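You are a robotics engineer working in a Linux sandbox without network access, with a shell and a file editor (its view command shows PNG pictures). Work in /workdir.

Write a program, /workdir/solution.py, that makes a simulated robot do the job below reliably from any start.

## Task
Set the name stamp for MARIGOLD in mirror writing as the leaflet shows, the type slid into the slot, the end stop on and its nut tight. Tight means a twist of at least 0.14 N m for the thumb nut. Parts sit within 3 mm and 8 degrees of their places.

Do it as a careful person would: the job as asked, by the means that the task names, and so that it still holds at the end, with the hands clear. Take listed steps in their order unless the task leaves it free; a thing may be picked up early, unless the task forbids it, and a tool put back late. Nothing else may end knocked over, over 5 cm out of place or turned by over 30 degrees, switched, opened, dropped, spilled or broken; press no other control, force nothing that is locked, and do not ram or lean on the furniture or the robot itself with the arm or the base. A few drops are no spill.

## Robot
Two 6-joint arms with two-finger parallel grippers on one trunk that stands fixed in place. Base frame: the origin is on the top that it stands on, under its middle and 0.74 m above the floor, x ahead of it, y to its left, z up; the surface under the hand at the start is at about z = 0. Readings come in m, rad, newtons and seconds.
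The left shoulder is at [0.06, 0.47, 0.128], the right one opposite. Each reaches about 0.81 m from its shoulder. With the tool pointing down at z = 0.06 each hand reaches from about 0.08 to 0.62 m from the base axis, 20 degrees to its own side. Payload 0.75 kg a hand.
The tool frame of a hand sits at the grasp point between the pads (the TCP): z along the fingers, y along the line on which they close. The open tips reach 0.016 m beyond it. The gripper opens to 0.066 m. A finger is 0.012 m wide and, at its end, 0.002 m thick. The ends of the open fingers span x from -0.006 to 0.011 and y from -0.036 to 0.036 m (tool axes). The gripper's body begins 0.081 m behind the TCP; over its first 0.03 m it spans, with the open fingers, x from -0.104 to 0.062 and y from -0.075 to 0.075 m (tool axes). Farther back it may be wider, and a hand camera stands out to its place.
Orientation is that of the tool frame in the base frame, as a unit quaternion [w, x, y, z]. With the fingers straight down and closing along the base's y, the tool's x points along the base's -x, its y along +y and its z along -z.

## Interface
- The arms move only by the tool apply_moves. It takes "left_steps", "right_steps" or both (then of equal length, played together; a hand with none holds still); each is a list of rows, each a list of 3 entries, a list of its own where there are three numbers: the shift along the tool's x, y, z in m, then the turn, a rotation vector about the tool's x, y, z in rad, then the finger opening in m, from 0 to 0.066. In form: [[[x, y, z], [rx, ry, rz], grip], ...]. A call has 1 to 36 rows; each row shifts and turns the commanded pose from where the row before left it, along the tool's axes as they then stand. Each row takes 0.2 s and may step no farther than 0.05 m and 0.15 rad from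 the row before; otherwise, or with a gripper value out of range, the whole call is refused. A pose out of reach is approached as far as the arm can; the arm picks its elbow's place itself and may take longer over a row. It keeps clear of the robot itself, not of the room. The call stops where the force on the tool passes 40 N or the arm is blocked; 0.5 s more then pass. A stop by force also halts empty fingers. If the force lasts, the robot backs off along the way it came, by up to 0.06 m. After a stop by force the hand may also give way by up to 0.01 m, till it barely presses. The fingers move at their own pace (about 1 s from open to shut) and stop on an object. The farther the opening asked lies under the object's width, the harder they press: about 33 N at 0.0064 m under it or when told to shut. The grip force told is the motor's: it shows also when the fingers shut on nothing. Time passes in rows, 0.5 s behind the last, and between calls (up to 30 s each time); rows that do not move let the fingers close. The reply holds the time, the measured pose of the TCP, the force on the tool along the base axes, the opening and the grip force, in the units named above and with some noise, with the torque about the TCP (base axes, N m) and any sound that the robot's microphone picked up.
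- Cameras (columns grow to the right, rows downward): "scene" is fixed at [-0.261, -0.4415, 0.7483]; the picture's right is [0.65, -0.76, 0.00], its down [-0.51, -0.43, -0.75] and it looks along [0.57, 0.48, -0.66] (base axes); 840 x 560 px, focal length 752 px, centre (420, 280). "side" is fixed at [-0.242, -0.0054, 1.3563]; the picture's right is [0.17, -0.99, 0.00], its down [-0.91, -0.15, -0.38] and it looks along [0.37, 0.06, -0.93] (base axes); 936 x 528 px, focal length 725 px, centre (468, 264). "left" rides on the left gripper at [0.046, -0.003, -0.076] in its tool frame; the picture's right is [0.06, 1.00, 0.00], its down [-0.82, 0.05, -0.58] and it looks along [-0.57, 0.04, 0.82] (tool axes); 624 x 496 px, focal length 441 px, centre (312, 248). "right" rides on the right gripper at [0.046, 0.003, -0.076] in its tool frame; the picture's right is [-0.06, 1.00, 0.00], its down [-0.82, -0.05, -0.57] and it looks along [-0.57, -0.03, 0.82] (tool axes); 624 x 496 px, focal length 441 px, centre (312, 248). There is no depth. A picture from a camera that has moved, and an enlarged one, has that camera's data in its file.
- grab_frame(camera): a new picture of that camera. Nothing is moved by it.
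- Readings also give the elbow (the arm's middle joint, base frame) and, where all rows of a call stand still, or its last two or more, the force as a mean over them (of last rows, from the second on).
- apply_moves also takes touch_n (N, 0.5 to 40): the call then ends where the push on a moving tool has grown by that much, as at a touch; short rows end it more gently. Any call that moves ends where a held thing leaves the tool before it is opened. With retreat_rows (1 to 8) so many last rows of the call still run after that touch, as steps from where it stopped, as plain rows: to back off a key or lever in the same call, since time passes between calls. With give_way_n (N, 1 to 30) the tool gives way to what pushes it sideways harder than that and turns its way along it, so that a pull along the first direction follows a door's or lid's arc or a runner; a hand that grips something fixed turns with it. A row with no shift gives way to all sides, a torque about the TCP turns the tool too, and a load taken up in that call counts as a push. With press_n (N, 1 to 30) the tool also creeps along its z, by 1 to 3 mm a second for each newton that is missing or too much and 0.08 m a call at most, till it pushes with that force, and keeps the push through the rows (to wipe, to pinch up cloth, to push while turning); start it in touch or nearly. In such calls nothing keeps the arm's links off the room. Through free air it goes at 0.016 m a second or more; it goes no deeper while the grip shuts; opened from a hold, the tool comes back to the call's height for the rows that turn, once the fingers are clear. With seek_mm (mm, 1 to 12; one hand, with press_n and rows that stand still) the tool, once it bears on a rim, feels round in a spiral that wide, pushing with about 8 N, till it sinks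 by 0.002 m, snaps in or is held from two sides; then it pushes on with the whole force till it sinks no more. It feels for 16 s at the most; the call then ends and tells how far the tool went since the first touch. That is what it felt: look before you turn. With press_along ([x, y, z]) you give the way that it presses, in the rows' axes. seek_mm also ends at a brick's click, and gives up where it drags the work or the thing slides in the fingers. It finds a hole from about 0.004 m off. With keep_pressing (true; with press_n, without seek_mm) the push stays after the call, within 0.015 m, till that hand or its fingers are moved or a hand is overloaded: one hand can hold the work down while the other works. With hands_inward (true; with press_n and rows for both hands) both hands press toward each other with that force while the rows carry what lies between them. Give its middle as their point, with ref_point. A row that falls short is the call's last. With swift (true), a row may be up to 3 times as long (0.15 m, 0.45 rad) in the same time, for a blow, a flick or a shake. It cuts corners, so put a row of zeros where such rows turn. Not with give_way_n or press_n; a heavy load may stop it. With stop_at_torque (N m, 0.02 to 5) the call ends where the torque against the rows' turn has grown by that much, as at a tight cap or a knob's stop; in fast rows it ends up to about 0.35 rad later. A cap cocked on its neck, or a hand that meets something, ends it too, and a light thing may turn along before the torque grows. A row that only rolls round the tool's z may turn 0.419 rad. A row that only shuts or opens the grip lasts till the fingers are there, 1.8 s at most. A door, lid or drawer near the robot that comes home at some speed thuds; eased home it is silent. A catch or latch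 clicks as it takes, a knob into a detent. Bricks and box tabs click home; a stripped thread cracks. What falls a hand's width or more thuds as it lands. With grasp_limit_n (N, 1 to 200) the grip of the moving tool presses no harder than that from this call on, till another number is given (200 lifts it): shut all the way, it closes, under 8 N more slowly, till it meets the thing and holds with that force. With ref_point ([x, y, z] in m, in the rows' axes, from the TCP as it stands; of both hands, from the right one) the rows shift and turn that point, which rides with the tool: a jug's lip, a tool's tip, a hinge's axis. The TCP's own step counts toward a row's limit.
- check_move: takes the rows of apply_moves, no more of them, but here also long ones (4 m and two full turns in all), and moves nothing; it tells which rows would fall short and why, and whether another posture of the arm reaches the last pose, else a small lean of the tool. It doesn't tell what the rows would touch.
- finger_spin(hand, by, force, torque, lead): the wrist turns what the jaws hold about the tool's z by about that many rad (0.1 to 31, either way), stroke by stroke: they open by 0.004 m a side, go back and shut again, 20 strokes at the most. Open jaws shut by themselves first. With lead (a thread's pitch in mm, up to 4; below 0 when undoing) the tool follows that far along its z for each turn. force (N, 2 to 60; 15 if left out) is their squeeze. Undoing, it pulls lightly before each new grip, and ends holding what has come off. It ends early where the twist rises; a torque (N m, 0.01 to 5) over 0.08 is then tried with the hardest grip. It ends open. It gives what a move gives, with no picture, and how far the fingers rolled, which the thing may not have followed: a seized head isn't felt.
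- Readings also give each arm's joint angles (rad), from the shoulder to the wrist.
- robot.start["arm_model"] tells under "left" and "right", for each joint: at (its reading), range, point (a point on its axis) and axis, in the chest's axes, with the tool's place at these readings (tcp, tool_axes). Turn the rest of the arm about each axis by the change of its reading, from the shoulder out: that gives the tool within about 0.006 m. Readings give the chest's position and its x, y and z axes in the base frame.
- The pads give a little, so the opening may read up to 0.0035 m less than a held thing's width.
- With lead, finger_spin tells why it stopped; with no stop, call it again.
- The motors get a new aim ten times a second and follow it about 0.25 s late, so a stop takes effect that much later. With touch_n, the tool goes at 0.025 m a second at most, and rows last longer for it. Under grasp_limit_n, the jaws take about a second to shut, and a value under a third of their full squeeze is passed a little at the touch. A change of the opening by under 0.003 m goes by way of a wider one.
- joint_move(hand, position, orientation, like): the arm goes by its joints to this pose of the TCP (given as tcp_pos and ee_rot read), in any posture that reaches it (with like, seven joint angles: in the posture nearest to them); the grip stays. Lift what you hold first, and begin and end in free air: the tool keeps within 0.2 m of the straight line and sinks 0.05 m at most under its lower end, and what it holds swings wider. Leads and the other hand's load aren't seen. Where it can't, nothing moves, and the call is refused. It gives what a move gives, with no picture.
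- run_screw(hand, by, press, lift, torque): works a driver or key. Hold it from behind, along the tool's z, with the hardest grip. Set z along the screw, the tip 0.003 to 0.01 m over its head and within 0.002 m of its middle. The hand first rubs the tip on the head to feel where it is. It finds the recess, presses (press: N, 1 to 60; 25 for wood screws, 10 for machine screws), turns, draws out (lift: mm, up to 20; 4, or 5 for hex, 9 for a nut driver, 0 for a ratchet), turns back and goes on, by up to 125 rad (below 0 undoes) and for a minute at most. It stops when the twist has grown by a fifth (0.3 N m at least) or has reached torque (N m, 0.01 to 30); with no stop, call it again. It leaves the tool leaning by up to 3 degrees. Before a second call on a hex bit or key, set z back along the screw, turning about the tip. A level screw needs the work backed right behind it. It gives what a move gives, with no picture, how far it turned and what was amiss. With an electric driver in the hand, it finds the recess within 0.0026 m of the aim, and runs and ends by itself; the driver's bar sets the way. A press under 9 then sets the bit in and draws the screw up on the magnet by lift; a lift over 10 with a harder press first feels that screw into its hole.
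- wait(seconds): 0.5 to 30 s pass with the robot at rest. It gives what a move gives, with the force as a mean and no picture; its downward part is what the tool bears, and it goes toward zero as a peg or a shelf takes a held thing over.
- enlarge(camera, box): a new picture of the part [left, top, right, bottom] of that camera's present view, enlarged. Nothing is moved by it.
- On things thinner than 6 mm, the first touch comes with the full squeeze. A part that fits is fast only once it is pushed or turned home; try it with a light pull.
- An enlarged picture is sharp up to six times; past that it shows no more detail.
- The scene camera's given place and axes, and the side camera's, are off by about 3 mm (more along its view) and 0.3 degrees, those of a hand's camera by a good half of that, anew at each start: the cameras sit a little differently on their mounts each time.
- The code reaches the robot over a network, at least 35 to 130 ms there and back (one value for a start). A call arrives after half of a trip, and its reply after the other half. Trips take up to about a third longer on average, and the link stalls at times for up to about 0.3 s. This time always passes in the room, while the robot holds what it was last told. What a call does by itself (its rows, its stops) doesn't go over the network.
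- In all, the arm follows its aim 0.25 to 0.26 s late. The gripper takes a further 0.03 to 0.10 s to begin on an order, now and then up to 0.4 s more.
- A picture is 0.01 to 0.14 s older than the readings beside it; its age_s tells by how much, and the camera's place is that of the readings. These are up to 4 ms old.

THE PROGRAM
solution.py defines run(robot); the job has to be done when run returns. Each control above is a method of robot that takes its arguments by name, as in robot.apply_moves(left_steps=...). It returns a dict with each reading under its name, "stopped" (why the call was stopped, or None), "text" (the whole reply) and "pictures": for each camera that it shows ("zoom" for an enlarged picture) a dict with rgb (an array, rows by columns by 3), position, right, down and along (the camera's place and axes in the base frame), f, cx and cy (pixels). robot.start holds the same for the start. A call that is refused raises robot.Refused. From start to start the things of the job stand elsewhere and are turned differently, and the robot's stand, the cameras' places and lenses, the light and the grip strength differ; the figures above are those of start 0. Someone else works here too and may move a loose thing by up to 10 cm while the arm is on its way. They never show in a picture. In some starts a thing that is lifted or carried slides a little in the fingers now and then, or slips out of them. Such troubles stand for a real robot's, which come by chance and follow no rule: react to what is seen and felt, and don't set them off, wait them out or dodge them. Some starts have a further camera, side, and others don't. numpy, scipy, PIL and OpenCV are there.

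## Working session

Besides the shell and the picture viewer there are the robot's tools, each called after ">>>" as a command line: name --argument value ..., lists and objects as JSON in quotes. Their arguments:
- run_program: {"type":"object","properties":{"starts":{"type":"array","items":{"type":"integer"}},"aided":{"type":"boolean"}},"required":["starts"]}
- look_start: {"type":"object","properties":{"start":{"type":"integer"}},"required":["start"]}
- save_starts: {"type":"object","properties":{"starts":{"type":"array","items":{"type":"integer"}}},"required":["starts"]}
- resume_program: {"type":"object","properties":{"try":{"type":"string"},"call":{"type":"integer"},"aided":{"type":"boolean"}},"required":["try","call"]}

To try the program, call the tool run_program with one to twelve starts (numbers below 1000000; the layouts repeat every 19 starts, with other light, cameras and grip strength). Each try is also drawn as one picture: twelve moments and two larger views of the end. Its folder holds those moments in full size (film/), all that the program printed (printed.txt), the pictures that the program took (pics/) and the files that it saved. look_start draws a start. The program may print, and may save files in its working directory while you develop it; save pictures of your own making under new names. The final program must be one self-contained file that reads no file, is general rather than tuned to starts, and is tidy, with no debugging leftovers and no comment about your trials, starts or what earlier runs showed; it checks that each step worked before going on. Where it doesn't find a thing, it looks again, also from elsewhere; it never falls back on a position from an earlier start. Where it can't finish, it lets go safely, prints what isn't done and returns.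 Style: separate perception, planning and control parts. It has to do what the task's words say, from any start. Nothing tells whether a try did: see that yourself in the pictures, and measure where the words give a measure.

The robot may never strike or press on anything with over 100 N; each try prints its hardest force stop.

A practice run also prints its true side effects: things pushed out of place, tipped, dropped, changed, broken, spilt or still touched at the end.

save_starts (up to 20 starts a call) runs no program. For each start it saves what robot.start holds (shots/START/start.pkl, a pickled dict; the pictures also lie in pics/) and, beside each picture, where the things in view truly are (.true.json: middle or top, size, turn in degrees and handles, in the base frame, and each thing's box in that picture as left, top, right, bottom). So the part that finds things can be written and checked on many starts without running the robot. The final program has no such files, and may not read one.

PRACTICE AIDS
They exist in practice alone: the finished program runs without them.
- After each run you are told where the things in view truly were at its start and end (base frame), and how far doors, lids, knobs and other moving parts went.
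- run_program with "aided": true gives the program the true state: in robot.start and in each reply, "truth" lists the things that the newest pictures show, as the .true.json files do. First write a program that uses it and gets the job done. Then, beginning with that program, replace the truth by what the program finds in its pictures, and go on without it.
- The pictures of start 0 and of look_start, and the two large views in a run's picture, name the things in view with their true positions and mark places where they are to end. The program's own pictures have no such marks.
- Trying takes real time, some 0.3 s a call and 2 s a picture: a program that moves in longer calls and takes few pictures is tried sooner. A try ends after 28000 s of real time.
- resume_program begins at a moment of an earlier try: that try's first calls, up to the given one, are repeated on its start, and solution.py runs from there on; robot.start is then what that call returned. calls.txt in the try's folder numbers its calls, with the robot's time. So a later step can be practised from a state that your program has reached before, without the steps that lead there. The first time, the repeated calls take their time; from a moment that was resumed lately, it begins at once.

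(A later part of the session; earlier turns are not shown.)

```bash
cd /workdir; for r in runs/024_*; do echo "== $r"; grep -E "MISHAP|FAILED|STOPPED|RECOVER|LOOK FOR|SHORT|REFUSED|FALLEN|put down" $r/log.txt | cut -c1-220 | head -40; done
```

```text
== runs/024_start110
[96]   LOOK FOR blank [333.8  17.7  15.8] 700
[567]   put down [190.   0.   0.] -90
[644] STOPPED apply_moves stopped in row 14 (right hand): the torque grew by the amount asked; the commanded pose is now the measured one
[645] MISHAP in send stopped in row 14 (right hand): the torque grew by the amount asked; the commanded pose is now the measured one
== runs/024_start111
[133]   take FAILED
[133]   LOOK FOR letter D [185.  -69.2  12. ] 130
[287]   put down [150.   0.   0.] -90
[365]   put down [190.   0.   0.] -90
[505]   put down [190.   0.   0.] -90
[556]   put down [190.   0.   0.] -90
[629] STOPPED apply_moves stopped in row 15 (right hand): the torque grew by the amount asked; the commanded pose is now the measured one
[630] MISHAP in send stopped in row 15 (right hand): the torque grew by the amount asked; the commanded pose is now the measured one
== runs/024_start112
[190] STOPPED apply_moves stopped in row 6 (right hand): the force on the tool passed its limit at 40 N (the readings are from after the stop); the commanded pose is now the measured one
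[191] MISHAP in send stopped in row 6 (right hand): the force on the tool passed its limit at 40 N (the readings are from after the stop); the commanded pose is now the measured one
[427] MISHAP in send the hand is empty
[427]   RECOVER
[428] STOPPED joint_move stopped (left hand): the held thing left the tool; the commanded pose is now the measured one
[430]   LOOK FOR end stop [241.9 241.   52.2] 130
[506]   put down [190.   0.   0.] 90
[571] STOPPED apply_moves stopped in row 16 (right hand): the torque grew by the amount asked; the commanded pose is now the measured one
[572] MISHAP in send stopped in row 16 (right hand): the torque grew by the amount asked; the commanded pose is now the measured one
== runs/024_start113
[148] STOPPED apply_moves stopped in row 15 (right hand): the force on the tool changed by as much as was asked; the commanded pose now lies on the row's line, as far along as the tool got
[149] MISHAP in send stopped in row 15 (right hand): the force on the tool changed by as much as was asked; the commanded pose now lies on the row's line, as far along as the tool got
[181]   put down [190. -40.   0.] -150
[204] STOPPED apply_moves stopped in row 32 (right hand): the held thing left the tool; the commanded pose is now the measured one
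[205] MISHAP in send stopped in row 32 (right hand): the held thing left the tool; the commanded pose is now the measured one
[205]   RECOVER
[208]   LOOK FOR letter L [275.1 -47.2  51.5] 130
[242]   take letter L at [280.2 -56.9  13.8] 8 right tilt 0 x [-1.  -0.3]  open 34 cost 19.4 goal [130.  -71.8] FALLEN [ 0.   1.  -0.2] -> [ 0.   1.  -0.2]
[252]   put down [130.  -71.8  13.8] 180
[260]   LOOK FOR letter L [130.  -60.   11.2] 130
[288]   take letter L at [130.  -72.4  13.8] -179 right tilt -70 x [-0.   0.3] cross open 38 cost 5.2 goal [191.2 -42.2] FALLEN [-0.   1.  -0.2] -> [0.  0.2 1. ]
[298]   put down [191.2 -42.2   2.7] -150
[306]   LOOK FOR letter L [190.  -40.   14.5] 130
[416] STOPPED apply_moves stopped in row 13 (right hand): the force on the tool changed by as much as was asked; the commanded pose now lies on the row's line, as far along as the tool got
[417] MISHAP in send stopped in row 13 (right hand): the force on the tool changed by as much as was asked; the commanded pose now lies on the row's line, as far along as the tool got
[430] STOPPED apply_moves stopped in row 7 (right hand): the force on the tool changed by as much as was asked; the commanded pose now lies on the row's line, as far along as the tool got
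[431] MISHAP in send stopped in row 7 (right hand): the force on the tool changed by as much as was asked; the commanded pose now lies on the row's line, as far along as the tool got
[570] STOPPED apply_moves stopped in row 13 (right hand): the force on the tool changed by as much as was asked; the commanded pose now lies on the row's line, as far along as the tool got
[571] MISHAP in send stopped in row 13 (right hand): the force on the tool changed by as much as was asked; the commanded pose now lies on the row's line, as far along as the tool got
[658] STOPPED apply_moves stopped in row 8 (left hand): the held thing left the tool; the commanded pose is now the measured one
[659] MISHAP in send stopped in row 8 (left hand): the held thing left the tool; the commanded pose is now the measured one
[659]   RECOVER
[662]   LOOK FOR thumb nut [247.7 287.2  48.3] 130
[694]   put down [190.   0.   0.] -90
[762] STOPPED apply_moves stopped in row 16 (right hand): the torque grew by the amount asked; the commanded pose is now the measured one
[763] MISHAP in send stopped in row 16 (right hand): the torque grew by the amount asked; the commanded pose is now the measured one
== runs/024_start114
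[356] STOPPED apply_moves stopped in row 9 (right hand): the held thing left the tool; the commanded pose is now the measured one
[357] MISHAP in send stopped in row 9 (right hand): the held thing left the tool; the commanded pose is now the measured one
[357]   RECOVER
[360]   LOOK FOR letter A [331.7 -55.6  61.9] 130
[396]   take letter A at [262.4 -64.8   8.9] 170 left tilt -55 x [-0.6  0. ]  open 42 cost 3.6 goal [190.   0.] FALLEN [-1. -0.  0.] -> [0. 0. 1.]
[408]   put down [190.   0.   0.] -120
[416]   LOOK FOR letter A [190.    0.   12.1] 130
[459] STOPPED apply_moves stopped in row 8 (right hand): the held thing left the tool; the commanded pose is now the measured one
[460] MISHAP in send stopped in row 8 (right hand): the held thing left the tool; the commanded pose is now the measured one
[460]   RECOVER
[463]   LOOK FOR letter A [193.2   2.1  56.3] 130
[501] STOPPED apply_moves stopped in row 8 (right hand): the held thing left the tool; the commanded pose is now the measured one
[502] MISHAP in send stopped in row 8 (right hand): the held thing left the tool; the commanded pose is now the measured one
[502]   RECOVER
[505]   LOOK FOR letter A [197.    1.6  55.8] 130
[675]   put down [190.   0.   0.] -90
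[740] STOPPED apply_moves stopped in row 16 (right hand): the torque grew by the amount asked; the commanded pose is now the measured one
[741] MISHAP in send stopped in row 16 (right hand): the torque grew by the amount asked; the commanded pose is now the measured one
== runs/024_start115
[409]   put down [170.   0.   0.] -90
[511] STOPPED apply_moves stopped in row 15 (left hand): the torque grew by the amount asked; the commanded pose is now the measured one
[512] MISHAP in send stopped in row 15 (left hand): the torque grew by the amount asked; the commanded pose is now the measured one
== runs/024_start116
[152] STOPPED apply_moves stopped in row 13 (left hand): the force on the tool changed by as much as was asked; the commanded pose now lies on the row's line, as far along as the tool got
[153] MISHAP in send stopped in row 13 (left hand): the force on the tool changed by as much as was asked; the commanded pose now lies on the row's line, as far along as the tool got
[224] STOPPED apply_moves stopped in row 16 (right hand): the force on the tool changed by as much as was asked; the commanded pose now lies on the row's line, as far along as the tool got
[225] MISHAP in send stopped in row 16 (right hand): the force on the tool changed by as much as was asked; the commanded pose now lies on the row's line, as far along as the tool got
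[557] STOPPED apply_moves stopped in row 18 (left hand): the torque grew by the amount asked; the commanded pose is now the measured one
[558] MISHAP in send stopped in row 18 (left hand): the torque grew by the amount asked; the commanded pose is now the measured one
== runs/024_start117
[149] STOPPED apply_moves stopped in row 6 (right hand): the force on the tool passed its limit at 43 N (the readings are from after the stop); the commanded pose is now the measured one
[150] MISHAP in send stopped in row 6 (right hand): the force on the tool passed its limit at 43 N (the readings are from after the stop); the commanded pose is now the measured one
[225] STOPPED apply_moves stopped in row 6 (right hand): the force on the tool passed its limit at 40 N (the readings are from after the stop); the commanded pose is now the measured one
[226] MISHAP in send stopped in row 6 (right hand): the force on the tool passed its limit at 40 N (the readings are from after the stop); the commanded pose is now the measured one
[391] STOPPED apply_moves stopped in row 16 (right hand): the force on the tool changed by as much as was asked; the commanded pose now lies on the row's line, as far along as the tool got
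[392] MISHAP in send stopped in row 16 (right hand): the force on the tool changed by as much as was asked; the commanded pose now lies on the row's line, as far along as the tool got
[423]   put down [190.   0.   0.] 90
[505]   put down [190.   0.   0.] 90
[568] STOPPED apply_moves stopped in row 15 (right hand): the torque grew by the amount asked; the commanded pose is now the measured one
[569] MISHAP in send stopped in row 15 (right hand): the torque grew by the amount asked; the commanded pose is now the measured one
[592] STOPPED apply_moves stopped in row 4 (right hand): the torque grew by the amount asked; the commanded pose is now the measured one
[593] MISHAP in send stopped in row 4 (right hand): the torque grew by the amount asked; the commanded pose is now the measured one
[615] STOPPED apply_moves stopped in row 8 (right hand): the held thing left the tool; the commanded pose is now the measured one
[616] MISHAP in send stopped in row 8 (right hand): the held thing left the tool; the commanded pose is now the measured one
[619] MISHAP in regrip_nut the nut is not seen on the stud
[619]   RECOVER
[620]   LOOK FOR thumb nut [340.1 -84.7  31.3] 130
[679] STOPPED apply_moves stopped in row 5 (right hand): the torque grew by the amount asked; the commanded pose is now the measured one
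[680] MISHAP in send stopped in row 5 (right hand): the torque grew by the amount asked; the commanded pose is now the measured one
[701] STOPPED apply_moves stopped in row 19 (right hand): the held thing left the tool; the commanded pose is now the measured one
[702] MISHAP in send stopped in row 19 (right hand): the held thing left the tool; the commanded pose is now the measured one
[704] STOPPED apply_moves stopped in row 10 (right hand): the force on the tool passed its limit at 55 N (the readings are from after the stop); the commanded pose is now the measured one
[705] MISHAP in send stopped in row 10 (right hand): the force on the tool passed its limit at 55 N (the readings are from after the stop); the commanded pose is now the measured one
[705]   RECOVER
[713] STOPPED apply_moves stopped in row 5 (right hand): the held thing left the tool; the commanded pose is now the measured one
[714] MISHAP in send stopped in row 5 (right hand): the held thing left the tool; the commanded pose is now the measured one
[740] STOPPED apply_moves stopped in row 6 (right hand): the held thing left the tool; the commanded pose is now the measured one
[741] MISHAP in send stopped in row 6 (right hand): the held thing left the tool; the commanded pose is now the measured one
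[750] MISHAP in regrip_nut the fingers miss the nut
[750]   RECOVER
[760] STOPPED apply_moves stopped in row 5 (right hand): the torque grew by the amount asked; the commanded pose is now the measured one
[761] MISHAP in send stopped in row 5 (right hand): the torque grew by the amount asked; the commanded pose is now the measured one
[782] STOPPED apply_moves stopped in row 7 (right hand): the held thing left the tool; the commanded pose is now the measured one
[783] MISHAP in send stopped in row 7 (right hand): the held thing left the tool; the commanded pose is now the measured one
[792] MISHAP in regrip_nut the fingers miss the nut
[792]   RECOVER
[805] STOPPED apply_moves stopped in row 2 (right hand): the torque grew by the amount asked; the commanded pose is now the measured one
[806] MISHAP in send stopped in row 2 (right hand): the torque grew by the amount asked; the commanded pose is now the measured one
[830] STOPPED apply_moves stopped in row 6 (right hand): the held thing left the tool; the commanded pose is now the measured one
[831] MISHAP in send stopped in row 6 (right hand): the held thing left the tool; the commanded pose is now the measured one
== runs/024_start118
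[232] STOPPED apply_moves stopped in row 16 (right hand): the force on the tool changed by as much as was asked; the commanded pose now lies on the row's line, as far along as the tool got
[233] MISHAP in send stopped in row 16 (right hand): the force on the tool changed by as much as was asked; the commanded pose now lies on the row's line, as far along as the tool got
[538] STOPPED apply_moves stopped in row 16 (right hand): the torque grew by the amount asked; the commanded pose is now the measured one
[539] MISHAP in send stopped in row 16 (right hand): the torque grew by the amount asked; the commanded pose is now the measured one
```

```bash
cd /workdir; cat src/z_debug.py
```

```text
# ---------------------------------------------------------------- development only
import pickle, time, sys
np.set_printoptions(precision=1, suppress=True, linewidth=220)
DBG = dict(n=0, calls=0, t0=time.time(), job=None, verbose=False)
LOG = []
def log(*a):
    if not LOG: LOG.append(open("log.txt", "w"))
    print(f"[{DBG['calls']}]", *a, file=LOG[0], flush=True)
_call = Link.call
def call(self, name, **kw):
    try: r = _call(self, name, **kw)
    except Mishap as e: log('REFUSED', name, e); raise
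    DBG['calls'] += 1; DBG['last'] = r
    if r.get('stopped'): log('STOPPED', name, r['stopped'])
    extra = [l for l in r['text'].split('\n') if l and not l.startswith(('t:', 'left', 'right', 'chest', 'truth', 'stops so far', 'stopped in row', 'head pan'))]
    for l in r['text'].split('\n'):
        if l.startswith(('left hand', 'right hand')): log('SHORT', name, l[:200], [sys._getframe(k).f_code.co_name for k in range(1, 9) if sys._getframe(k).f_code.co_name != 'g'])
    if extra and name not in ('grab_frame', 'enlarge'): log('TEXT', name, ' / '.join(extra)[:400])
    return r
Link.call = call
_look = Arm.look
def look(self):
    p = _look(self); DBG['n'] += 1; p.tag = f"p{DBG['n']:03d}"; p.drawn = p.rgb[..., ::-1].copy(); p.drawn[p.open == 0, 0] = 70
    pickle.dump(dict(png=cv2.imencode('.png', p.rgb)[1], f=p.focal, centre=p.centre, camera=p.camera, tool=self.tool, opening=self.opening, side=self.side, angles=self.angles, call=DBG['calls']), open(p.tag + '.pkl', 'wb'))
    save(p); return p
Arm.look = look
def save(p): cv2.imwrite(p.tag + '.jpg', p.drawn)
def mark(p, fit, colour=(255, 0, 255)):
    if not hasattr(p, 'drawn'): return
    pts, px, _ = visible_edges(p, fit.shape, fit.pose)
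    for u in px[p.shows(px)]: cv2.circle(p.drawn, tuple(int(x) for x in u.round()), 0, colour)
    u = np.clip(p.project(transform(fit.pose, fit.shape.middle)), 10, p.size - 60)
    if hasattr(fit, 'score'): cv2.putText(p.drawn, f"{fit.shape.name[-3:]} {fit.score:.2f}", (int(u[0]) + 15, int(u[1])), 0, .45, (255, 255, 0), 1)
    save(p)
_find = find_things
def find_things(p, *a):
    fits, strays = _find(p, *a)
    for f in fits: mark(p, f)
    if hasattr(p, 'drawn'):
        for x in strays: cv2.circle(p.drawn, tuple(int(v) for v in p.project(x)), 14, (0, 0, 255), 1)
        save(p)
    return fits, strays
_add = Calibration.add
def add(self, side, angles, camera, fit):
    d = difference(fit.pose, self.holder); _add(self, side, angles, camera, fit)
    if DBG['verbose']: log(f"  holder p{DBG['n']:03d} {side} sc {fit.score:.2f} seen {fit.seen:.2f}", d[:3], d[3:] / DEG)
Calibration.add = add
def dump(job, name='state.pkl'):
    c, s = job.calibration, job.scene
    pickle.dump(dict(first=c.first, values=c.values, views=c.views, mounts=c.mounts, loose=[(t.shape.name, t.pose) for t in s.loose], set=[(t.shape.name, t.pose) for t in s.set], strays=s.strays, free=s.seen_free, close=s.seen_close, backdrop=s.backdrop,
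                     arms={k: (a.aim, a.grip, a.stiction.values, a.stiction.covariance) for k, a in job.arms.items()}, working=job.working and job.working.side, calls=DBG['calls']), open(name, 'wb'))
def things(job):
    for t in job.scene.loose: log('  ', t.shape.name, t.middle, round(heading(t.pose) / DEG))
    log('  strays', job.scene.strays, 'holder', job.calibration.values[-3:] / [1, 1, DEG])
def wrap(cls, name, before=None, after=None):
    f = getattr(cls, name)
    def g(self, *a, **k):
        if before: before(self, *a, **k)
        try: r = f(self, *a, **k)
        except Mishap as e:
            if not getattr(e, 'told', 0): e.told = 1; log('MISHAP in', name, e)
            raise
        if after: after(self, r, *a, **k)
        return r
    setattr(cls, name, g)
def d6(d): return f"{d[:3]} {d[3:] / DEG}"
_locate = locate
def locate(p, shape, guesses, *a, **k):
    f = _locate(p, shape, guesses, *a, **k)
    who = sys._getframe(1).f_code.co_name
    if who not in ('<listcomp>', 'find_things', 'note_holder', 'find_held', 'is_gone', 'agreement', 'find_fallen'):
        mark(p, f, (255, 255, 0) if shape is HOLDER else (255, 0, 255))
        if who != 'holder_in' or f.score < .8 or DBG['verbose']: log(f"      {who} {getattr(p, 'tag', '')} {shape.name} {f.score:.2f} {f.seen:.2f}", d6(difference(f.pose, guesses[0])))
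    return f
_fh = find_held
def find_held(p, shape, tool, seat, lifted, others):
    pickle.dump(dict(shape=shape.name, seat=seat, anchor=seat + lifted, others=[(o.shape.name, o.pose) for o in others]), open(p.tag + '.load', 'wb'))
    f = _fh(p, shape, tool, seat, lifted, others); mark(p, f, (0, 255, 255)); d = difference(inverse(tool) @ f.pose, seat)
    big = np.abs(d[:3]).max() > 1.5 or np.abs(d[3:]).max() > 2 * DEG
    if DBG['verbose'] or f.score < .7 or big: log(f"      load {p.tag} {f.score:.2f} {f.seen:.2f}", d6(d), 'MOVED' * bool(big and lifted))
    return f
Workshop.note_load.__globals__['find_held'] = find_held
_ff = find_fallen
def find_fallen(ps, shape, spot, reach, known, supports, leaning):
    t = time.time(); r = _ff(ps, shape, spot, reach, known, supports, leaning)
    if ps: pickle.dump(dict(tags=[p.tag for p in ps], cameras=[p.camera for p in ps], shape=shape.name, spot=spot, reach=reach, known=[(o.shape.name, o.pose) for o in known], n=len(supports), truth=DBG['last'].get('truth')), open(ps[0].tag + '.fallen', 'wb'))
    log(f"    fallen? {shape.name} {[p.tag for p in ps]} at {spot} leaning {leaning} {time.time() - t:.0f}s", ' | '.join(f"{m:.2f} {transform(x, shape.middle)} up {x[2, :3]}" for m, x in r[:3]))
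    for p in ps:
        if r: mark(p, Fit(shape, r[0][1], r[0][0], 1, 0), (0, 255, 255))
    return r
wrap(Workshop, 'look_for', lambda s, shape, spot, radius, *a: log('  LOOK FOR', shape.name, spot, radius), lambda s, r, shape, *a: log('  now known', [(t.middle, t.pose[2, :3]) for t in s.scene.all_of(shape)]))
SAMPLES = []
wrap(Stiction, 'learn', lambda s, angles, way, aim: SAMPLES.append((s.linkage.shoulder[1] > 0, angles, way, aim, s.linkage.weight(angles), s.lag(angles, way))))
def tilt_of(g): return round(float(np.degrees(np.arcsin(np.clip(g.hold[:3, 0] @ (0, 0, 1), -1, 1)))))
wrap(Workshop, 'take', lambda s, p: log(f"  take {p.thing.shape.name} at", p.thing.pose[:3, 3], round(heading(p.thing.pose) / DEG), p.side, 'tilt', tilt_of(p.grasp), 'x', p.grasp.hold[:2, 0], 'cross' * p.grasp.crosswise, f"open {p.opening:.0f} cost {p.cost:.1f} goal", p.goal[:2, 3], *([] if p.thing.standing else ['FALLEN', p.thing.pose[2, :3], '->', p.goal[2, :3]])), lambda s, r, p: r or log('  take FAILED'))
wrap(Workshop, 'put_down', lambda s, arm, p: log('  put down', p[:3, 3], round(heading(p) / DEG)))
wrap(Workshop, 'recover', lambda s: log('  RECOVER'))
wrap(Workshop, 'inspect', None, lambda s, r, arm, *a, **k: DBG.get('ready') and log('  inspect', arm.side, a[0], getattr(r, 'tag', None)))
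wrap(Workshop, 'prepare', None, lambda s, r: (DBG.update(ready=1), dump(s), log('prepared', len(s.scene.loose), 'things', ' '.join(sorted(t.shape.name.replace('letter ', '') for t in s.scene.loose)), s.calibration.values[-3:] / [1, 1, DEG])))
wrap(Arm, 'settle', lambda s, *a, **k: DBG.update(c0=DBG['calls'], e0=difference(a[0], s.tool @ a[1])), lambda s, r, *a, **k: (DBG['verbose'] and r or r > 4) and log(f"      settle by {sys._getframe(2).f_code.co_name} from {d6(DBG['e0'])} n={r} to {d6(difference(a[0], s.tool @ a[1]))}"))
wrap(Arm, 'glide', None, lambda s, r, tool, *a, **k: DBG['verbose'] and log(f"      glide by {sys._getframe(2).f_code.co_name} err {d6(difference(tool, s.tool))} F", np.array(s.link.readings[s.side + '_wrist_force'])))
wrap(Arm, 'send')
wrap(Arm, 'roll', None, lambda s, r, a, *_, **k: a > 0 and log(f"      roll {a:.2f} twist {s.twist:.2f} op {s.opening:.1f} grip", s.link.readings[s.side + '_gripper_force']))
wrap(Stamp, 'regrip_nut', None, lambda s, r, arm, p: log(f"    nut at {r:.1f} tips", transform(inverse(s.scene.set[-1].pose) @ arm.tool, (0, 0, 15.5))))
wrap(Stamp, 'leave', lambda s: checkpoint(s, 'end'))
wrap(Stamp, 'lower_into', None, lambda s, h, arm, place, *a, **k: log('    lowered', d6(difference(inverse(h) @ arm.tool @ arm.load.seat, place))))
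wrap(Stamp, 'slide', None, lambda s, r, arm, h, home: log(f"    slid {arm.side} home {home:.1f} off", d6(difference(inverse(s.scene.holder.pose) @ s.scene.set[-1].pose, in_slot(home)))))
_note_last = Stamp.note_last
def note_last(self, arm, nearest):
    global best_fit
    kept, got, lk = best_fit, [], Arm.look
    def spy(fits): got.append(kept(fits)); return got[-1]
    def look2(a): got.append(lk(a)); return got[-1]
    best_fit, Arm.look = spy, look2; before = self.scene.set[-1].pose
    try: return _note_last(self, arm, nearest)
    finally:
        best_fit, Arm.look = kept, lk; mark(got[0], got[-1]); f = got[-1]
        log(f"      note_last {got[0].tag} {f.shape.name} {f.score:.2f} {f.seen:.2f}", d6(difference(f.pose, before)))
Stamp.note_last = note_last
def checkpoint(job, name):
    dump(job, name + '.pkl'); pickle.dump(SAMPLES, open('lags.pkl', 'wb'))
def _nm(step): return step.func.__name__ + str(step.args[0]) if isinstance(step, partial) else step.__name__
wrap(Stamp, 'persist', lambda s, step: (log('STEP', _nm(step)), checkpoint(s, 'at_' + _nm(step))))
def restore(job, name):
    d = pickle.load(open(name, 'rb')); c, s = job.calibration, job.scene
    shapes = {x.name: x for x in list(TYPE.values()) + [BLANK, STOP, NUT]}
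    c.first, c.values, c.views = d['first'], d['values'], d['views']; c.mounts.update(d['mounts']); s.holder.pose = c.holder
    s.loose = [Thing(shapes[n], p) for n, p in d['loose']]; s.set = [Thing(shapes[n], p) for n, p in d['set']]
    s.strays, s.seen_free, s.seen_close, s.backdrop = d['strays'], d['free'], d['close'], d['backdrop']
    for k, a in job.arms.items(): a.aim, a.grip, a.stiction.values, a.stiction.covariance = d['arms'][k]
    job.working = job.arms.get(d['working']); DBG.update(calls=d['calls'], ready=1)
def resumed(robot, name):
    any_ = dict(position=[0, 0, 0], right=[1, 0, 0], down=[0, 1, 0], along=[0, 0, 1])
    robot.start['pictures'] = dict(scene=any_, left=any_, right=any_)
    job = Stamp(robot); restore(job, name); return job
```

```bash
cd /workdir; awk -F'[][]' '$2>=505' runs/024_start117/log.txt | cut -c1-190 | head -260
```

```text
[505]   put down [190.   0.   0.] 90
[513]   take thumb nut at [190.   0.   0.] 90 right tilt 0 x [-1.  0.]  open 44 cost 0.0 goal [0. 0.]
[518]       take p153 thumb nut 0.87 1.00 [ 0.6 -2.7  1.1] [-0. -0.  0.]
[520]       grip p154 thumb nut 0.91 1.00 [-0.6 -0.2  0.5] [-0.1  0.1 -0. ]
[522]       grip p155 thumb nut 0.91 1.00 [-0.1 -0.  -0.3] [-0. -0.  0.]
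[534]     lowered [ 0.1  0.1 -1.9] [-0.7 -0.4  0.1]
[536]       roll 5.69 twist 0.04 op 18.8 grip 19.8
[539]       regrip_nut p160 thumb nut 0.92 1.00 [ 0.5 -0.1 -2.1] [-0.1  0.2 -0. ]
[540]     nut at 29.9 tips [ 0.4 -0.4  6.2]
[541]       roll 5.70 twist 0.01 op 18.8 grip 20.0
[544]       regrip_nut p161 thumb nut 0.91 1.00 [ 0.4 -0.2 -1. ] [-0.1  0.2 -0. ]
[547]     nut at 28.9 tips [-0.4  0.3  8.1]
[548]       roll 5.70 twist 0.08 op 18.8 grip 19.8
[551]       regrip_nut p162 thumb nut 0.90 1.00 [ 0.5 -0.  -0.7] [-0.2  0.2 -0. ]
[552]     nut at 28.2 tips [ 0.6 -0.3  6.7]
[553]       roll 5.70 twist 0.01 op 18.8 grip 19.9
[556]       regrip_nut p163 thumb nut 0.87 1.00 [ 0.5  0.  -0.9] [-0.2  0.2 -0. ]
[557]     nut at 27.4 tips [ 1.1 -0.7  7.1]
[558]       roll 5.70 twist 0.06 op 18.9 grip 19.6
[561]       regrip_nut p164 thumb nut 0.85 1.00 [ 0.7  0.1 -0.6] [-0.1  0.1 -0. ]
[562]     nut at 26.7 tips [ 0.5 -0.8  6.9]
[563]       roll 5.70 twist 0.00 op 19.1 grip 19.6
[566]       regrip_nut p165 thumb nut 0.89 1.00 [ 0.6  0.1 -1. ] [-0.2  0.2 -0. ]
[567]     nut at 25.7 tips [ 0.4 -0.7  7.8]
[568] STOPPED apply_moves stopped in row 15 (right hand): the torque grew by the amount asked; the commanded pose is now the measured one
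[569] MISHAP in send stopped in row 15 (right hand): the torque grew by the amount asked; the commanded pose is now the measured one
[572]       regrip_nut p166 thumb nut 0.89 1.00 [ 0.5  0.  -0.7] [-0.   0.2 -0. ]
[576]     nut at 25.1 tips [ 1.2 -1.5  6.2]
[577]       roll 0.04 twist 0.17 op 19.1 grip 19.8
[578]       roll 0.04 twist 0.10 op 19.1 grip 20.5
[579]       roll 0.04 twist 0.14 op 19.1 grip 19.8
[580]       roll 0.04 twist 0.03 op 19.0 grip 20.0
[581]       roll 0.04 twist 0.04 op 18.8 grip 19.8
[582]       roll 0.04 twist 0.04 op 18.8 grip 20.0
[583]       roll 0.04 twist 0.12 op 18.8 grip 19.6
[584]       roll 0.04 twist 0.13 op 18.8 grip 19.9
[585]       roll 0.04 twist 0.15 op 18.8 grip 19.4
[586]       roll 0.04 twist 0.27 op 18.8 grip 20.2
[587]       roll 0.04 twist 0.16 op 18.9 grip 20.2
[588]       roll 0.04 twist 0.13 op 19.0 grip 20.2
[589]       roll 0.04 twist 0.14 op 19.1 grip 19.8
[590]       roll 0.04 twist 0.17 op 19.1 grip 20.6
[591]       roll 0.04 twist 0.09 op 19.1 grip 19.7
[592] STOPPED apply_moves stopped in row 4 (right hand): the torque grew by the amount asked; the commanded pose is now the measured one
[593] MISHAP in send stopped in row 4 (right hand): the torque grew by the amount asked; the commanded pose is now the measured one
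[596]       regrip_nut p167 thumb nut 0.91 0.84 [ 0.4  0.2 -0. ] [-0.1  0.  -0. ]
[599]     nut at 25.0 tips [0.4 0.1 6.3]
[600]       roll 0.04 twist 0.15 op 19.1 grip 19.6
[601]       roll 0.04 twist 0.10 op 19.2 grip 20.2
[602]       roll 0.04 twist 0.12 op 19.1 grip 19.6
[603]       roll 0.04 twist 0.09 op 19.1 grip 20.5
[604]       roll 0.04 twist 0.06 op 19.0 grip 20.2
[605]       roll 0.04 twist 0.04 op 18.9 grip 20.0
[606]       roll 0.04 twist 0.03 op 18.8 grip 19.9
[607]       roll 0.04 twist 0.11 op 18.8 grip 20.0
[608]       roll 0.04 twist 0.17 op 18.8 grip 19.8
[609]       roll 0.04 twist 0.20 op 18.8 grip 20.0
[610]       roll 0.04 twist 0.24 op 18.8 grip 20.3
[611]       roll 0.04 twist 0.23 op 18.9 grip 20.5
[612]       roll 0.04 twist 0.15 op 19.0 grip 19.8
[613]       roll 0.04 twist 0.18 op 19.1 grip 20.2
[614]       roll 0.04 twist 0.16 op 19.1 grip 20.0
[615] STOPPED apply_moves stopped in row 8 (right hand): the held thing left the tool; the commanded pose is now the measured one
[616] MISHAP in send stopped in row 8 (right hand): the held thing left the tool; the commanded pose is now the measured one
[619]       regrip_nut p168 thumb nut 0.00 0.00 [0. 0. 0.] [0. 0. 0.]
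[619] MISHAP in regrip_nut the nut is not seen on the stud
[619]   RECOVER
[620]   LOOK FOR thumb nut [340.1 -84.7  31.3] 130
[623]   inspect right [ 360. -125.   10.] p169
[626]   inspect right [275. -30.  10.] p170
[629]   inspect right [420. -30.  10.] p171
[632]   inspect right [ 450. -145.   10.] p172
[635]   inspect right [ 15. -65.  10.] p173
[641]   inspect left [440. 250.  10.] p174
[644]   inspect left [305. 350.  10.] p175
[647]   inspect left [360.  35.  10.] p176
[650]   inspect left [110.  80.  10.] p177
[655]   inspect right [383.9 -33.5  10. ] p178
[658]   inspect right [383.9 -33.5  10. ] p179
[662]   inspect right [383.9 -33.5  10. ] p180
[662]     fallen? thumb nut ['p178', 'p179', 'p180'] at [383.9 -33.5  10. ] leaning False 5s 0.22 [360.1 -32.6  31.4] up [-1. -0. -0.] | 0.15 [377.4 -45.4  27.4] up [-1. -0.  0.] | 0.12 [377
[665]   inspect right [339.9 -91.8  30. ] p181
[668]   inspect right [339.9 -91.8  30. ] p182
[671]   inspect right [339.9 -91.8  30. ] p183
[671]     fallen? thumb nut ['p181', 'p182', 'p183'] at [339.9 -91.8  30. ] leaning False 4s 0.82 [339.7 -85.4  26.3] up [0. 0. 1.] | 0.82 [339.7 -85.4  26.3] up [ 0. -0.  1.] | 0.82 [339.7 
[671]   now known [(array([339.7, -85.4,  26.3]), array([0., 0., 1.]))]
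[675]       regrip_nut p184 thumb nut 0.80 1.00 [ 0.5 -0.1  5. ] [-0.1  0.2 -0. ]
[677]       regrip_nut p185 thumb nut 0.83 1.00 [0.6 0.  0.2] [-0.2  0.3 -0. ]
[678]     nut at 25.1 tips [ 0.5 -0.8  2.4]
[679] STOPPED apply_moves stopped in row 5 (right hand): the torque grew by the amount asked; the commanded pose is now the measured one
[680] MISHAP in send stopped in row 5 (right hand): the torque grew by the amount asked; the commanded pose is now the measured one
[683]       regrip_nut p186 thumb nut 0.80 0.91 [ 0.5 -0.3 -0.5] [-0.2  0.3 -0. ]
[685]     nut at 24.6 tips [ 0.7 -0.4  3.8]
[686]       roll 0.04 twist 0.13 op 19.2 grip 19.9
[687]       roll 0.04 twist 0.02 op 19.2 grip 19.9
[688]       roll 0.04 twist 0.10 op 19.2 grip 20.3
[689]       roll 0.04 twist 0.09 op 19.2 grip 19.6
[690]       roll 0.04 twist -0.01 op 19.0 grip 19.9
[691]       roll 0.04 twist 0.06 op 18.9 grip 20.1
[692]       roll 0.04 twist 0.08 op 18.9 grip 20.1
[693]       roll 0.04 twist 0.06 op 18.9 grip 19.5
[694]       roll 0.04 twist 0.11 op 18.9 grip 20.3
[695]       roll 0.04 twist 0.13 op 18.9 grip 20.4
[696]       roll 0.04 twist 0.22 op 18.9 grip 20.1
[697]       roll 0.04 twist 0.18 op 18.9 grip 20.3
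[698]       roll 0.04 twist 0.16 op 19.0 grip 19.6
[699]       roll 0.04 twist 0.12 op 19.1 grip 19.9
[700]       roll 0.04 twist 0.17 op 19.1 grip 20.1
[701] STOPPED apply_moves stopped in row 19 (right hand): the held thing left the tool; the commanded pose is now the measured one
[702] MISHAP in send stopped in row 19 (right hand): the held thing left the tool; the commanded pose is now the measured one
[704] STOPPED apply_moves stopped in row 10 (right hand): the force on the tool passed its limit at 55 N (the readings are from after the stop); the commanded pose is now the measured one
[705] MISHAP in send stopped in row 10 (right hand): the force on the tool passed its limit at 55 N (the readings are from after the stop); the commanded pose is now the measured one
[705]   RECOVER
[709]       regrip_nut p187 thumb nut 0.83 1.00 [0.8 0.6 1.3] [-0.2  0.1  0. ]
[711]       regrip_nut p188 thumb nut 0.85 1.00 [ 0.6  0.5 -0.9] [-0.3  0.1  0. ]
[712]     nut at 25.0 tips [-0.8  1.2  6.4]
[713] STOPPED apply_moves stopped in row 5 (right hand): the held thing left the tool; the commanded pose is now the measured one
[714] MISHAP in send stopped in row 5 (right hand): the held thing left the tool; the commanded pose is now the measured one
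[717]       regrip_nut p189 thumb nut 0.89 0.81 [ 0.3 -0.1 -0.8] [-0.1  0.4 -0. ]
[719]       regrip_nut p190 thumb nut 0.88 1.00 [0.6 0.  1. ] [-0.2  0.2 -0. ]
[724]     nut at 25.1 tips [ 0.  -0.2  5.3]
[725]       roll 0.04 twist 0.17 op 19.1 grip 20.1
[726]       roll 0.04 twist 0.14 op 19.1 grip 20.1
[727]       roll 0.04 twist 0.12 op 19.1 grip 19.7
[728]       roll 0.04 twist 0.10 op 19.1 grip 20.4
[729]       roll 0.04 twist 0.04 op 19.0 grip 19.9
[730]       roll 0.04 twist 0.08 op 18.9 grip 19.9
[731]       roll 0.04 twist 0.04 op 18.8 grip 19.5
[732]       roll 0.04 twist 0.15 op 18.8 grip 20.4
[733]       roll 0.04 twist 0.05 op 18.8 grip 20.3
[734]       roll 0.04 twist 0.20 op 18.8 grip 19.9
[735]       roll 0.04 twist 0.21 op 18.8 grip 20.1
[736]       roll 0.04 twist 0.23 op 18.9 grip 20.2
[737]       roll 0.04 twist 0.22 op 19.0 grip 20.1
[738]       roll 0.04 twist 0.23 op 19.0 grip 19.9
[739]       roll 0.04 twist 0.12 op 19.1 grip 19.6
[740] STOPPED apply_moves stopped in row 6 (right hand): the held thing left the tool; the commanded pose is now the measured one
[741] MISHAP in send stopped in row 6 (right hand): the held thing left the tool; the commanded pose is now the measured one
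[744]       regrip_nut p191 thumb nut 0.87 0.62 [ 0.2 -0.1 -1.1] [0.  0.3 0. ]
[746]       regrip_nut p192 thumb nut 0.92 0.62 [-0.1 -0.3 -0.4] [0.  0.2 0. ]
[748]       regrip_nut p193 thumb nut 0.95 0.64 [ 0.1 -0.2  0.3] [0.  0.3 0. ]
[750] MISHAP in regrip_nut the fingers miss the nut
[750]   RECOVER
[756]       regrip_nut p194 thumb nut 0.81 1.00 [0.7 0.1 1.9] [-0.1  0.3 -0. ]
[758]       regrip_nut p195 thumb nut 0.85 1.00 [ 0.7  0.1 -0.5] [-0.2  0.2 -0. ]
[759]     nut at 25.3 tips [ 0.2 -0.4  5. ]
[760] STOPPED apply_moves stopped in row 5 (right hand): the torque grew by the amount asked; the commanded pose is now the measured one
[761] MISHAP in send stopped in row 5 (right hand): the torque grew by the amount asked; the commanded pose is now the measured one
[764]       regrip_nut p196 thumb nut 0.87 1.00 [ 0.6  0.  -0.1] [-0.2  0.2 -0. ]
[766]     nut at 25.2 tips [ 0.9 -0.4  5.1]
[767]       roll 0.04 twist 0.12 op 19.0 grip 19.9
[768]       roll 0.04 twist 0.13 op 19.1 grip 20.1
[769]       roll 0.04 twist 0.07 op 19.1 grip 20.3
[770]       roll 0.04 twist 0.07 op 19.1 grip 19.7
[771]       roll 0.04 twist 0.06 op 19.1 grip 19.7
[772]       roll 0.04 twist 0.04 op 19.0 grip 19.9
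[773]       roll 0.04 twist 0.09 op 18.9 grip 20.1
[774]       roll 0.04 twist -0.06 op 18.9 grip 20.1
[775]       roll 0.04 twist 0.08 op 18.8 grip 19.9
[776]       roll 0.04 twist 0.11 op 18.8 grip 19.8
[777]       roll 0.04 twist 0.13 op 18.8 grip 20.3
[778]       roll 0.04 twist 0.21 op 18.8 grip 19.8
[779]       roll 0.04 twist 0.18 op 18.8 grip 19.6
[780]       roll 0.04 twist 0.19 op 18.9 grip 20.2
[781]       roll 0.04 twist 0.16 op 19.0 grip 20.6
[782] STOPPED apply_moves stopped in row 7 (right hand): the held thing left the tool; the commanded pose is now the measured one
[783] MISHAP in send stopped in row 7 (right hand): the held thing left the tool; the commanded pose is now the measured one
[786]       regrip_nut p197 thumb nut 0.92 0.43 [-0.1 -0.3 -1.4] [0.  0.1 0. ]
[788]       regrip_nut p198 thumb nut 0.90 0.43 [-0.  -0.4 -0. ] [0.1 0.1 0. ]
[790]       regrip_nut p199 thumb nut 0.88 0.46 [-0.  -0.3  0.1] [0.1 0.1 0. ]
[792] MISHAP in regrip_nut the fingers miss the nut
[792]   RECOVER
[798]       regrip_nut p200 thumb nut 0.80 1.00 [ 0.6 -0.1  1.5] [-0.2  0.3 -0. ]
[800]       regrip_nut p201 thumb nut 0.85 1.00 [ 0.6  0.  -0.1] [-0.2  0.2 -0. ]
[804]     nut at 25.1 tips [-0.8  0.4  3.3]
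[805] STOPPED apply_moves stopped in row 2 (right hand): the torque grew by the amount asked; the commanded pose is now the measured one
[806] MISHAP in send stopped in row 2 (right hand): the torque grew by the amount asked; the commanded pose is now the measured one
[809]       regrip_nut p202 thumb nut 0.84 1.00 [ 0.6 -0.  -0.1] [-0.3  0.3 -0. ]
[814]     nut at 25.0 tips [0.1 0.1 3.9]
[815]       roll 0.04 twist 0.19 op 18.9 grip 19.8
[816]       roll 0.04 twist 0.16 op 19.0 grip 19.7
[817]       roll 0.04 twist 0.15 op 19.1 grip 20.3
[818]       roll 0.04 twist 0.07 op 19.0 grip 19.6
[819]       roll 0.04 twist 0.06 op 18.9 grip 20.1
[820]       roll 0.04 twist 0.08 op 18.7 grip 20.2
[821]       roll 0.04 twist 0.13 op 18.6 grip 20.3
[822]       roll 0.04 twist 0.10 op 18.5 grip 20.1
[823]       roll 0.04 twist 0.12 op 18.6 grip 20.4
[824]       roll 0.04 twist 0.18 op 18.6 grip 20.3
[825]       roll 0.04 twist 0.07 op 18.8 grip 20.1
[826]       roll 0.04 twist 0.08 op 18.8 grip 20.0
[827]       roll 0.04 twist 0.02 op 18.5 grip 20.0
[828]       roll 0.04 twist -0.03 op 18.3 grip 19.9
[829]       roll 0.04 twist 0.06 op 18.1 grip 20.2
[830] STOPPED apply_moves stopped in row 6 (right hand): the held thing left the tool; the commanded pose is now the measured one
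[831] MISHAP in send stopped in row 6 (right hand): the held thing left the tool; the commanded pose is now the measured one
[834]       regrip_nut p203 thumb nut 0.91 0.57 [ 0.  -0.3 -1.3] [0.  0.2 0. ]
[836]       regrip_nut p204 thumb nut 0.93 0.57 [-0.  -0.2  0. ] [0.  0.2 0. ]
[838]       regrip_nut p205 thumb nut 0.91 0.58 [-0.2 -0.3 -0.2] [0.1 0.2 0. ]
[840] MISHAP in regrip_nut the fingers miss the nut
[840]   RECOVER
[846]       regrip_nut p206 thumb nut 0.80 1.00 [0.8 0.1 2.3] [-0.2  0.2 -0. ]
[848]       regrip_nut p207 thumb nut 0.84 1.00 [ 0.5  0.  -0.8] [-0.2  0.2 -0. ]
[850]     nut at 25.1 tips [ 1.  -1.6  5.3]
[851] STOPPED apply_moves stopped in row 3 (right hand): the torque grew by the amount asked; the commanded pose is now the measured one
[852] MISHAP in send stopped in row 3 (right hand): the torque grew by the amount asked; the commanded pose is now the measured one
[855]       regrip_nut p208 thumb nut 0.86 1.00 [0.6 0.  0.1] [-0.2  0.2 -0. ]
[857]     nut at 25.1 tips [-0.5 -0.5  5.3]
[858]       roll 0.04 twist 0.15 op 19.0 grip 19.8
[859]       roll 0.04 twist 0.16 op 19.1 grip 20.1
[860]       roll 0.04 twist 0.15 op 19.1 grip 19.9
[861]       roll 0.04 twist 0.11 op 19.1 grip 19.8
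[862]       roll 0.04 twist 0.05 op 19.1 grip 20.0
[863]       roll 0.04 twist 0.01 op 19.0 grip 19.9
[864]       roll 0.04 twist 0.05 op 18.9 grip 20.4
[865]       roll 0.04 twist 0.06 op 18.8 grip 19.4
[866]       roll 0.04 twist 0.06 op 18.8 grip 20.3
[867]       roll 0.04 twist 0.06 op 18.8 grip 19.8
[868]       roll 0.04 twist 0.12 op 18.8 grip 19.7
[869]       roll 0.04 twist 0.15 op 18.8 grip 20.2
[870]       roll 0.04 twist 0.17 op 18.8 grip 20.2
[871]       roll 0.04 twist 0.15 op 18.8 grip 20.1
[872]       roll 0.04 twist 0.18 op 18.9 grip 20.9
[873] STOPPED apply_moves stopped in row 5 (right hand): the held thing left the tool; the commanded pose is now the measured one
[874] MISHAP in send stopped in row 5 (right hand): the held thing left the tool; the commanded pose is now the measured one
[877]       regrip_nut p209 thumb nut 0.92 0.64 [ 0.1 -0.3 -1.2] [-0.   0.2  0. ]
[879]       regrip_nut p210 thumb nut 0.91 0.65 [-0.  -0.2 -0.2] [-0.1  0.3  0. ]
[881]       regrip_nut p211 thumb nut 0.92 0.67 [ 0.1 -0.2  0.2] [0.  0.2 0. ]
[883] MISHAP in regrip_nut the fingers miss the nut
[883]   RECOVER
[889]       regrip_nut p212 thumb nut 0.85 1.00 [0.7 0.  1.5] [-0.1  0.2 -0. ]
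[891]       regrip_nut p213 thumb nut 0.87 1.00 [ 0.5 -0.1 -0.5] [-0.2  0.1 -0. ]
[892]     nut at 25.0 tips [-0.4  0.1  6.3]
[893] STOPPED apply_moves stopped in row 5 (right hand): the held thing left the tool; the commanded pose is now the measured one
[894] MISHAP in send stopped in row 5 (right hand): the held thing left the tool; the commanded pose is now the measured one
[897]       regrip_nut p214 thumb nut 0.88 0.78 [ 0.3 -0.2 -0.8] [-0.1  0.3  0. ]
[899]       regrip_nut p215 thumb nut 0.86 1.00 [0.7 0.1 1.1] [-0.1  0.1 -0. ]
[900]     nut at 25.3 tips [-0.1 -0.8  5.1]
[901]       roll 0.04 twist 0.17 op 19.0 grip 19.5
[902]       roll 0.04 twist 0.12 op 19.1 grip 20.0
[903]       roll 0.04 twist 0.12 op 19.1 grip 20.0
[904]       roll 0.04 twist 0.12 op 19.1 grip 20.4
[905]       roll 0.04 twist 0.06 op 19.1 grip 20.0
[906]       roll 0.04 twist 0.10 op 19.1 grip 20.0
[907]       roll 0.04 twist 0.05 op 18.9 grip 20.0
[908]       roll 0.04 twist 0.04 op 18.9 grip 19.9
[909]       roll 0.04 twist 0.07 op 18.8 grip 19.8
[910]       roll 0.04 twist 0.10 op 18.8 grip 20.2
[911]       roll 0.04 twist 0.17 op 18.8 grip 20.3
[912]       roll 0.04 twist 0.22 op 18.8 grip 19.5
[913]       roll 0.04 twist 0.22 op 18.9 grip 20.0
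[914]       roll 0.04 twist 0.14 op 19.0 grip 19.9
[915]       roll 0.04 twist 0.15 op 19.1 grip 19.8
[916] STOPPED apply_moves stopped in row 15 (right hand): the held thing left the tool; the commanded pose is now the measured one
[917] MISHAP in send stopped in row 15 (right hand): the held thing left the tool; the commanded pose is now the measured one
[920]       regrip_nut p216 thumb nut 0.00 0.00 [0. 0. 0.] [0. 0. 0.]
[920] MISHAP in regrip_nut the nut is not seen on the stud
[920]   RECOVER
[921]   LOOK FOR thumb nut [340.3 -85.   31.6] 130
[924]   inspect right [ 300. -105.   10.] p217
```

```bash
cd /workdir; for r in runs/024_* runs/020_*; do echo "== $r: $(grep -E 'roll 0.04' $r/log.txt | head -45 | awk '{printf "%s ", $5}') | grip $(grep -E 'roll 0.04' $r/log.txt | head -1 | awk '{print $NF}')"; done
```

```text
== runs/024_start110: 0.13 0.07 0.05 0.12 0.21 0.19 0.32  | grip 33.4
== runs/024_start111: 0.18 0.18 0.20 0.09 0.07 0.00 0.00 0.16 0.22 0.25 0.26  | grip 31.1
== runs/024_start112: 0.21 0.28  | grip 33.5
== runs/024_start113: 0.24 0.27  | grip 32.9
== runs/024_start114: 0.12 0.05 0.10 0.16 0.21 0.21 0.31  | grip 33.2
== runs/024_start115: 0.16 0.09 0.11 0.08 0.05 0.11 0.15 0.21 0.21 0.29  | grip 33.1
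== runs/024_start116: 0.27 0.21  | grip 33.2
== runs/024_start117: 0.17 0.10 0.14 0.03 0.04 0.04 0.12 0.13 0.15 0.27 0.16 0.13 0.14 0.17 0.09 0.15 0.10 0.12 0.09 0.06 0.04 0.03 0.11 0.17 0.20 0.24 0.23 0.15 0.18 0.16 0.13 0.02 0.10 0.09 -0.01 0.06 0.08 0.06 0.11 0.13 0.22 0.18 0.16 0.12 0.17  | grip 19.8
== runs/024_start118: 0.20 0.13 0.15 0.11 0.13 0.04 0.05 0.04 0.09 0.14 0.21 0.25 0.24  | grip 29.9
== runs/020_start100: 0.10 0.11 0.08 0.04 0.08 0.15 0.18 0.23 0.27  | grip 29.1
== runs/020_start101: 0.23 0.23 0.20 0.18 0.15 0.15 0.10 0.12 0.18 0.23 0.24 0.27  | grip 33.3
== runs/020_start102: 0.26 0.21 0.18 0.20 0.19 0.07 0.11 0.24 0.27  | grip 32.8
== runs/020_start103: 0.11 0.13 0.12 0.19 0.19 0.18 0.17 0.25 0.17 0.19 0.09 0.12 0.08 0.08 0.15 0.16 0.01 0.05 0.08 0.13 0.20 0.29  | grip 25.5
== runs/020_start104: 0.12 0.17 0.07 -0.03 0.05 0.01 0.06 0.19 0.12 0.25 0.28  | grip 26.9
== runs/020_start105: 0.03 0.08 0.14 0.13 0.18 0.21 0.15 0.23 0.22 0.28  | grip 24.0
== runs/020_start106: 0.09 0.06 0.08 0.17 0.18 0.24 0.26  | grip 32.8
== runs/020_start107: 0.25 0.29  | grip 32.8
== runs/020_start108: 0.18 0.18 0.15 0.13 0.13 0.05 0.13 0.16 0.17 0.24 0.30  | grip 26.3
== runs/020_start109: 0.08 0.04 0.05 0.03 0.07 -0.00 0.07 0.02 0.04 0.03 0.06 0.01 -0.01 0.04 0.04 0.08 0.13 0.12 0.09 0.05 0.12 0.14 0.23 0.27  | grip 33.6
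```

```bash
cd /workdir; awk -F'[][]' '$2>=335 && $2<=560' runs/024_start114/log.txt | grep -v "inspect" | cut -c1-200; echo; for r in runs/024_* runs/020_*; do echo "$r $(grep -E 'roll [3-6]\.' $r/log.txt | awk '{s+=$5; q+=$5*$5; n++} END {printf "%.3f sd %.3f n %d", s/n, sqrt(q/n-(s/n)^2), n}')"; done
```

```text
[336]       note_last p102 letter R 0.90 0.99 [-0.5  0.7  0.3] [ 0.5 -0.2 -0.2]
[344]       note_last p103 letter R 0.96 1.00 [-0.2  0.1 -1.1] [ 2.5 -0.9 -0. ]
[344]     slid right home -11.7 off [-1.1  0.9 -0. ] [ 0.5  2.  -0.2]
[344] STEP set_type7
[344]   take letter A at [225.3   5.5   0. ] -72 right tilt 0 x [-1.  0.]  open 42 cost 0.0 goal [0. 0.]
[347]       take p104 letter A 0.95 1.00 [-1.4 -0.7  0.5] [ 0.2  0.1 -0.6]
[349]       grip p105 letter A 0.94 1.00 [-0.2  0.2 -0.1] [0.2 0.2 0.2]
[351]       grip p106 letter A 0.93 1.00 [-0.9  0.8  0.9] [ 0.2 -0.1  0.1]
[356] STOPPED apply_moves stopped in row 9 (right hand): the held thing left the tool; the commanded pose is now the measured one
[357] MISHAP in send stopped in row 9 (right hand): the held thing left the tool; the commanded pose is now the measured one
[357]   RECOVER
[360]   LOOK FOR letter A [331.7 -55.6  61.9] 130
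[387]     fallen? letter A ['p114', 'p115', 'p116'] at [372.5 -37.   10. ] leaning False 9s 0.19 [363.4 -16.7  33.6] up [-1.   0.  -0.1] | 0.19 [363.5 -16.4  33.6] up [ 1.  -0.  -0.1] | 0.17 [364.6 -2
[396]     fallen? letter A ['p117', 'p118', 'p119'] at [251.3 -65.1  10. ] leaning False 7s 0.85 [250.4 -64.5   9. ] up [-1. -0.  0.] | 0.83 [250.4 -64.5   8.9] up [1. 0. 0.] | 0.58 [250.4 -64.4  12.2
[396]   now known [(array([250.4, -64.5,   9. ]), array([-1., -0.,  0.]))]
[396]   take letter A at [262.4 -64.8   8.9] 170 left tilt -55 x [-0.6  0. ]  open 42 cost 3.6 goal [190.   0.] FALLEN [-1. -0.  0.] -> [0. 0. 1.]
[401]       take p120 letter A 0.92 1.00 [-0.2 -0.5 -1.4] [0.2 0.4 0.1]
[403]       grip p121 letter A 0.89 1.00 [-0.  -0.2 -0.2] [-0.1 -0.3 -0.2]
[405]       grip p122 letter A 0.83 1.00 [0.7 0.2 0.6] [-0.2 -0.7  0.2]
[408]   put down [190.   0.   0.] -120
[416]   LOOK FOR letter A [190.    0.   12.1] 130
[446]     fallen? letter A ['p130', 'p131', 'p132'] at [192.9   1.6  12.1] leaning False 7s 0.94 [192.3   1.4  12.1] up [ 0. -0.  1.] | 0.82 [192.3   1.4  12.1] up [-0.  0.  1.] | 0.61 [192.1   1.5  1
[446]   now known [(array([192.3,   1.4,  12.1]), array([ 0., -0.,  1.]))]
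[446]   take letter A at [192.2   1.4   0.1] -121 right tilt 0 x [ 1. -0.]  open 42 cost 0.0 goal [0. 0.]
[451]       take p133 letter A 0.94 1.00 [-0.6  0.4  0.1] [-0.   0.1 -0.3]
[453]       grip p134 letter A 0.93 1.00 [0.4 0.2 0.7] [-0.   0.1  0. ]
[455]       grip p135 letter A 0.92 1.00 [ 0.4 -0.2 -0.6] [0.  0.1 0.2]
[459] STOPPED apply_moves stopped in row 8 (right hand): the held thing left the tool; the commanded pose is now the measured one
[460] MISHAP in send stopped in row 8 (right hand): the held thing left the tool; the commanded pose is now the measured one
[460]   RECOVER
[463]   LOOK FOR letter A [193.2   2.1  56.3] 130
[491]     fallen? letter A ['p142', 'p143', 'p144'] at [196.2  -1.   12. ] leaning False 5s 0.94 [196.6  -0.1  12.1] up [ 0. -0.  1.] | 0.82 [196.6  -0.2  12.2] up [-0.  0.  1.] | 0.63 [196.2  -0.   1
[491]   now known [(array([196.6,  -0.1,  12.1]), array([ 0., -0.,  1.]))]
[491]   take letter A at [196.6  -0.1   0.1] -121 right tilt 5 x [-1.  0.]  open 42 cost 0.1 goal [0. 0.]
[494]       take p145 letter A 0.95 1.00 [ 0.3 -0.1  0.7] [ 0.2 -0.1 -0.3]
[496]       grip p146 letter A 0.95 1.00 [-0.5  0.2 -0.1] [ 0.1  0.  -0. ]
[498]       grip p147 letter A 0.92 1.00 [ 0.2 -0.  -0.2] [0.  0.  0.2]
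[501] STOPPED apply_moves stopped in row 8 (right hand): the held thing left the tool; the commanded pose is now the measured one
[502] MISHAP in send stopped in row 8 (right hand): the held thing left the tool; the commanded pose is now the measured one
[502]   RECOVER
[505]   LOOK FOR letter A [197.    1.6  55.8] 130
[532]     fallen? letter A ['p154', 'p155', 'p156'] at [200.1   3.7  12. ] leaning False 6s 0.94 [201.3   3.3  12.1] up [ 0. -0.  1.] | 0.80 [201.3   3.3  12.1] up [-0.  0.  1.] | 0.60 [201.5   3.3  1
[532]   now known [(array([201.3,   3.3,  12.1]), array([ 0., -0.,  1.]))]
[532]   take letter A at [201.3   3.2   0. ] -113 right tilt -5 x [ 1. -0.]  open 42 cost 0.0 goal [0. 0.]
[537]       take p157 letter A 0.95 1.00 [-0.2  0.7  0.4] [ 0.1  0.2 -0. ]
[539]       grip p158 letter A 0.93 1.00 [-0.1  0.1  0.6] [ 0.   0.  -0.2]
[541]       grip p159 letter A 0.93 1.00 [ 0.  -0.6 -0.7] [-0.   0.   0.1]
[551]     lowered [ 0.3  0.3 -0.4] [-0.  -0.  -0.2]
[554]       note_last p164 letter A 0.91 0.94 [-0.3 -0.2  0.3] [0.4 0.9 0.3]

runs/024_start110 0.040 sd 0.032 n 6
runs/024_start111 0.062 sd 0.032 n 6
runs/024_start112 0.008 sd 0.031 n 6
runs/024_start113 0.037 sd 0.029 n 6
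runs/024_start114 0.027 sd 0.022 n 6
runs/024_start115 0.027 sd 0.024 n 6
runs/024_start116 0.038 sd 0.007 n 6
runs/024_start117 0.036 sd 0.028 n 7
runs/024_start118 0.037 sd 0.020 n 6
runs/020_start100 0.032 sd 0.020 n 6
runs/020_start101 0.037 sd 0.021 n 6
runs/020_start102 0.043 sd 0.027 n 6
runs/020_start103 0.016 sd 0.028 n 5
runs/020_start104 0.033 sd 0.041 n 6
runs/020_start105 0.047 sd 0.029 n 6
runs/020_start106 0.053 sd 0.025 n 6
runs/020_start107 0.043 sd 0.033 n 6
runs/020_start108 0.034 sd 0.057 n 8
runs/020_start109 0.035 sd 0.028 n 6
```

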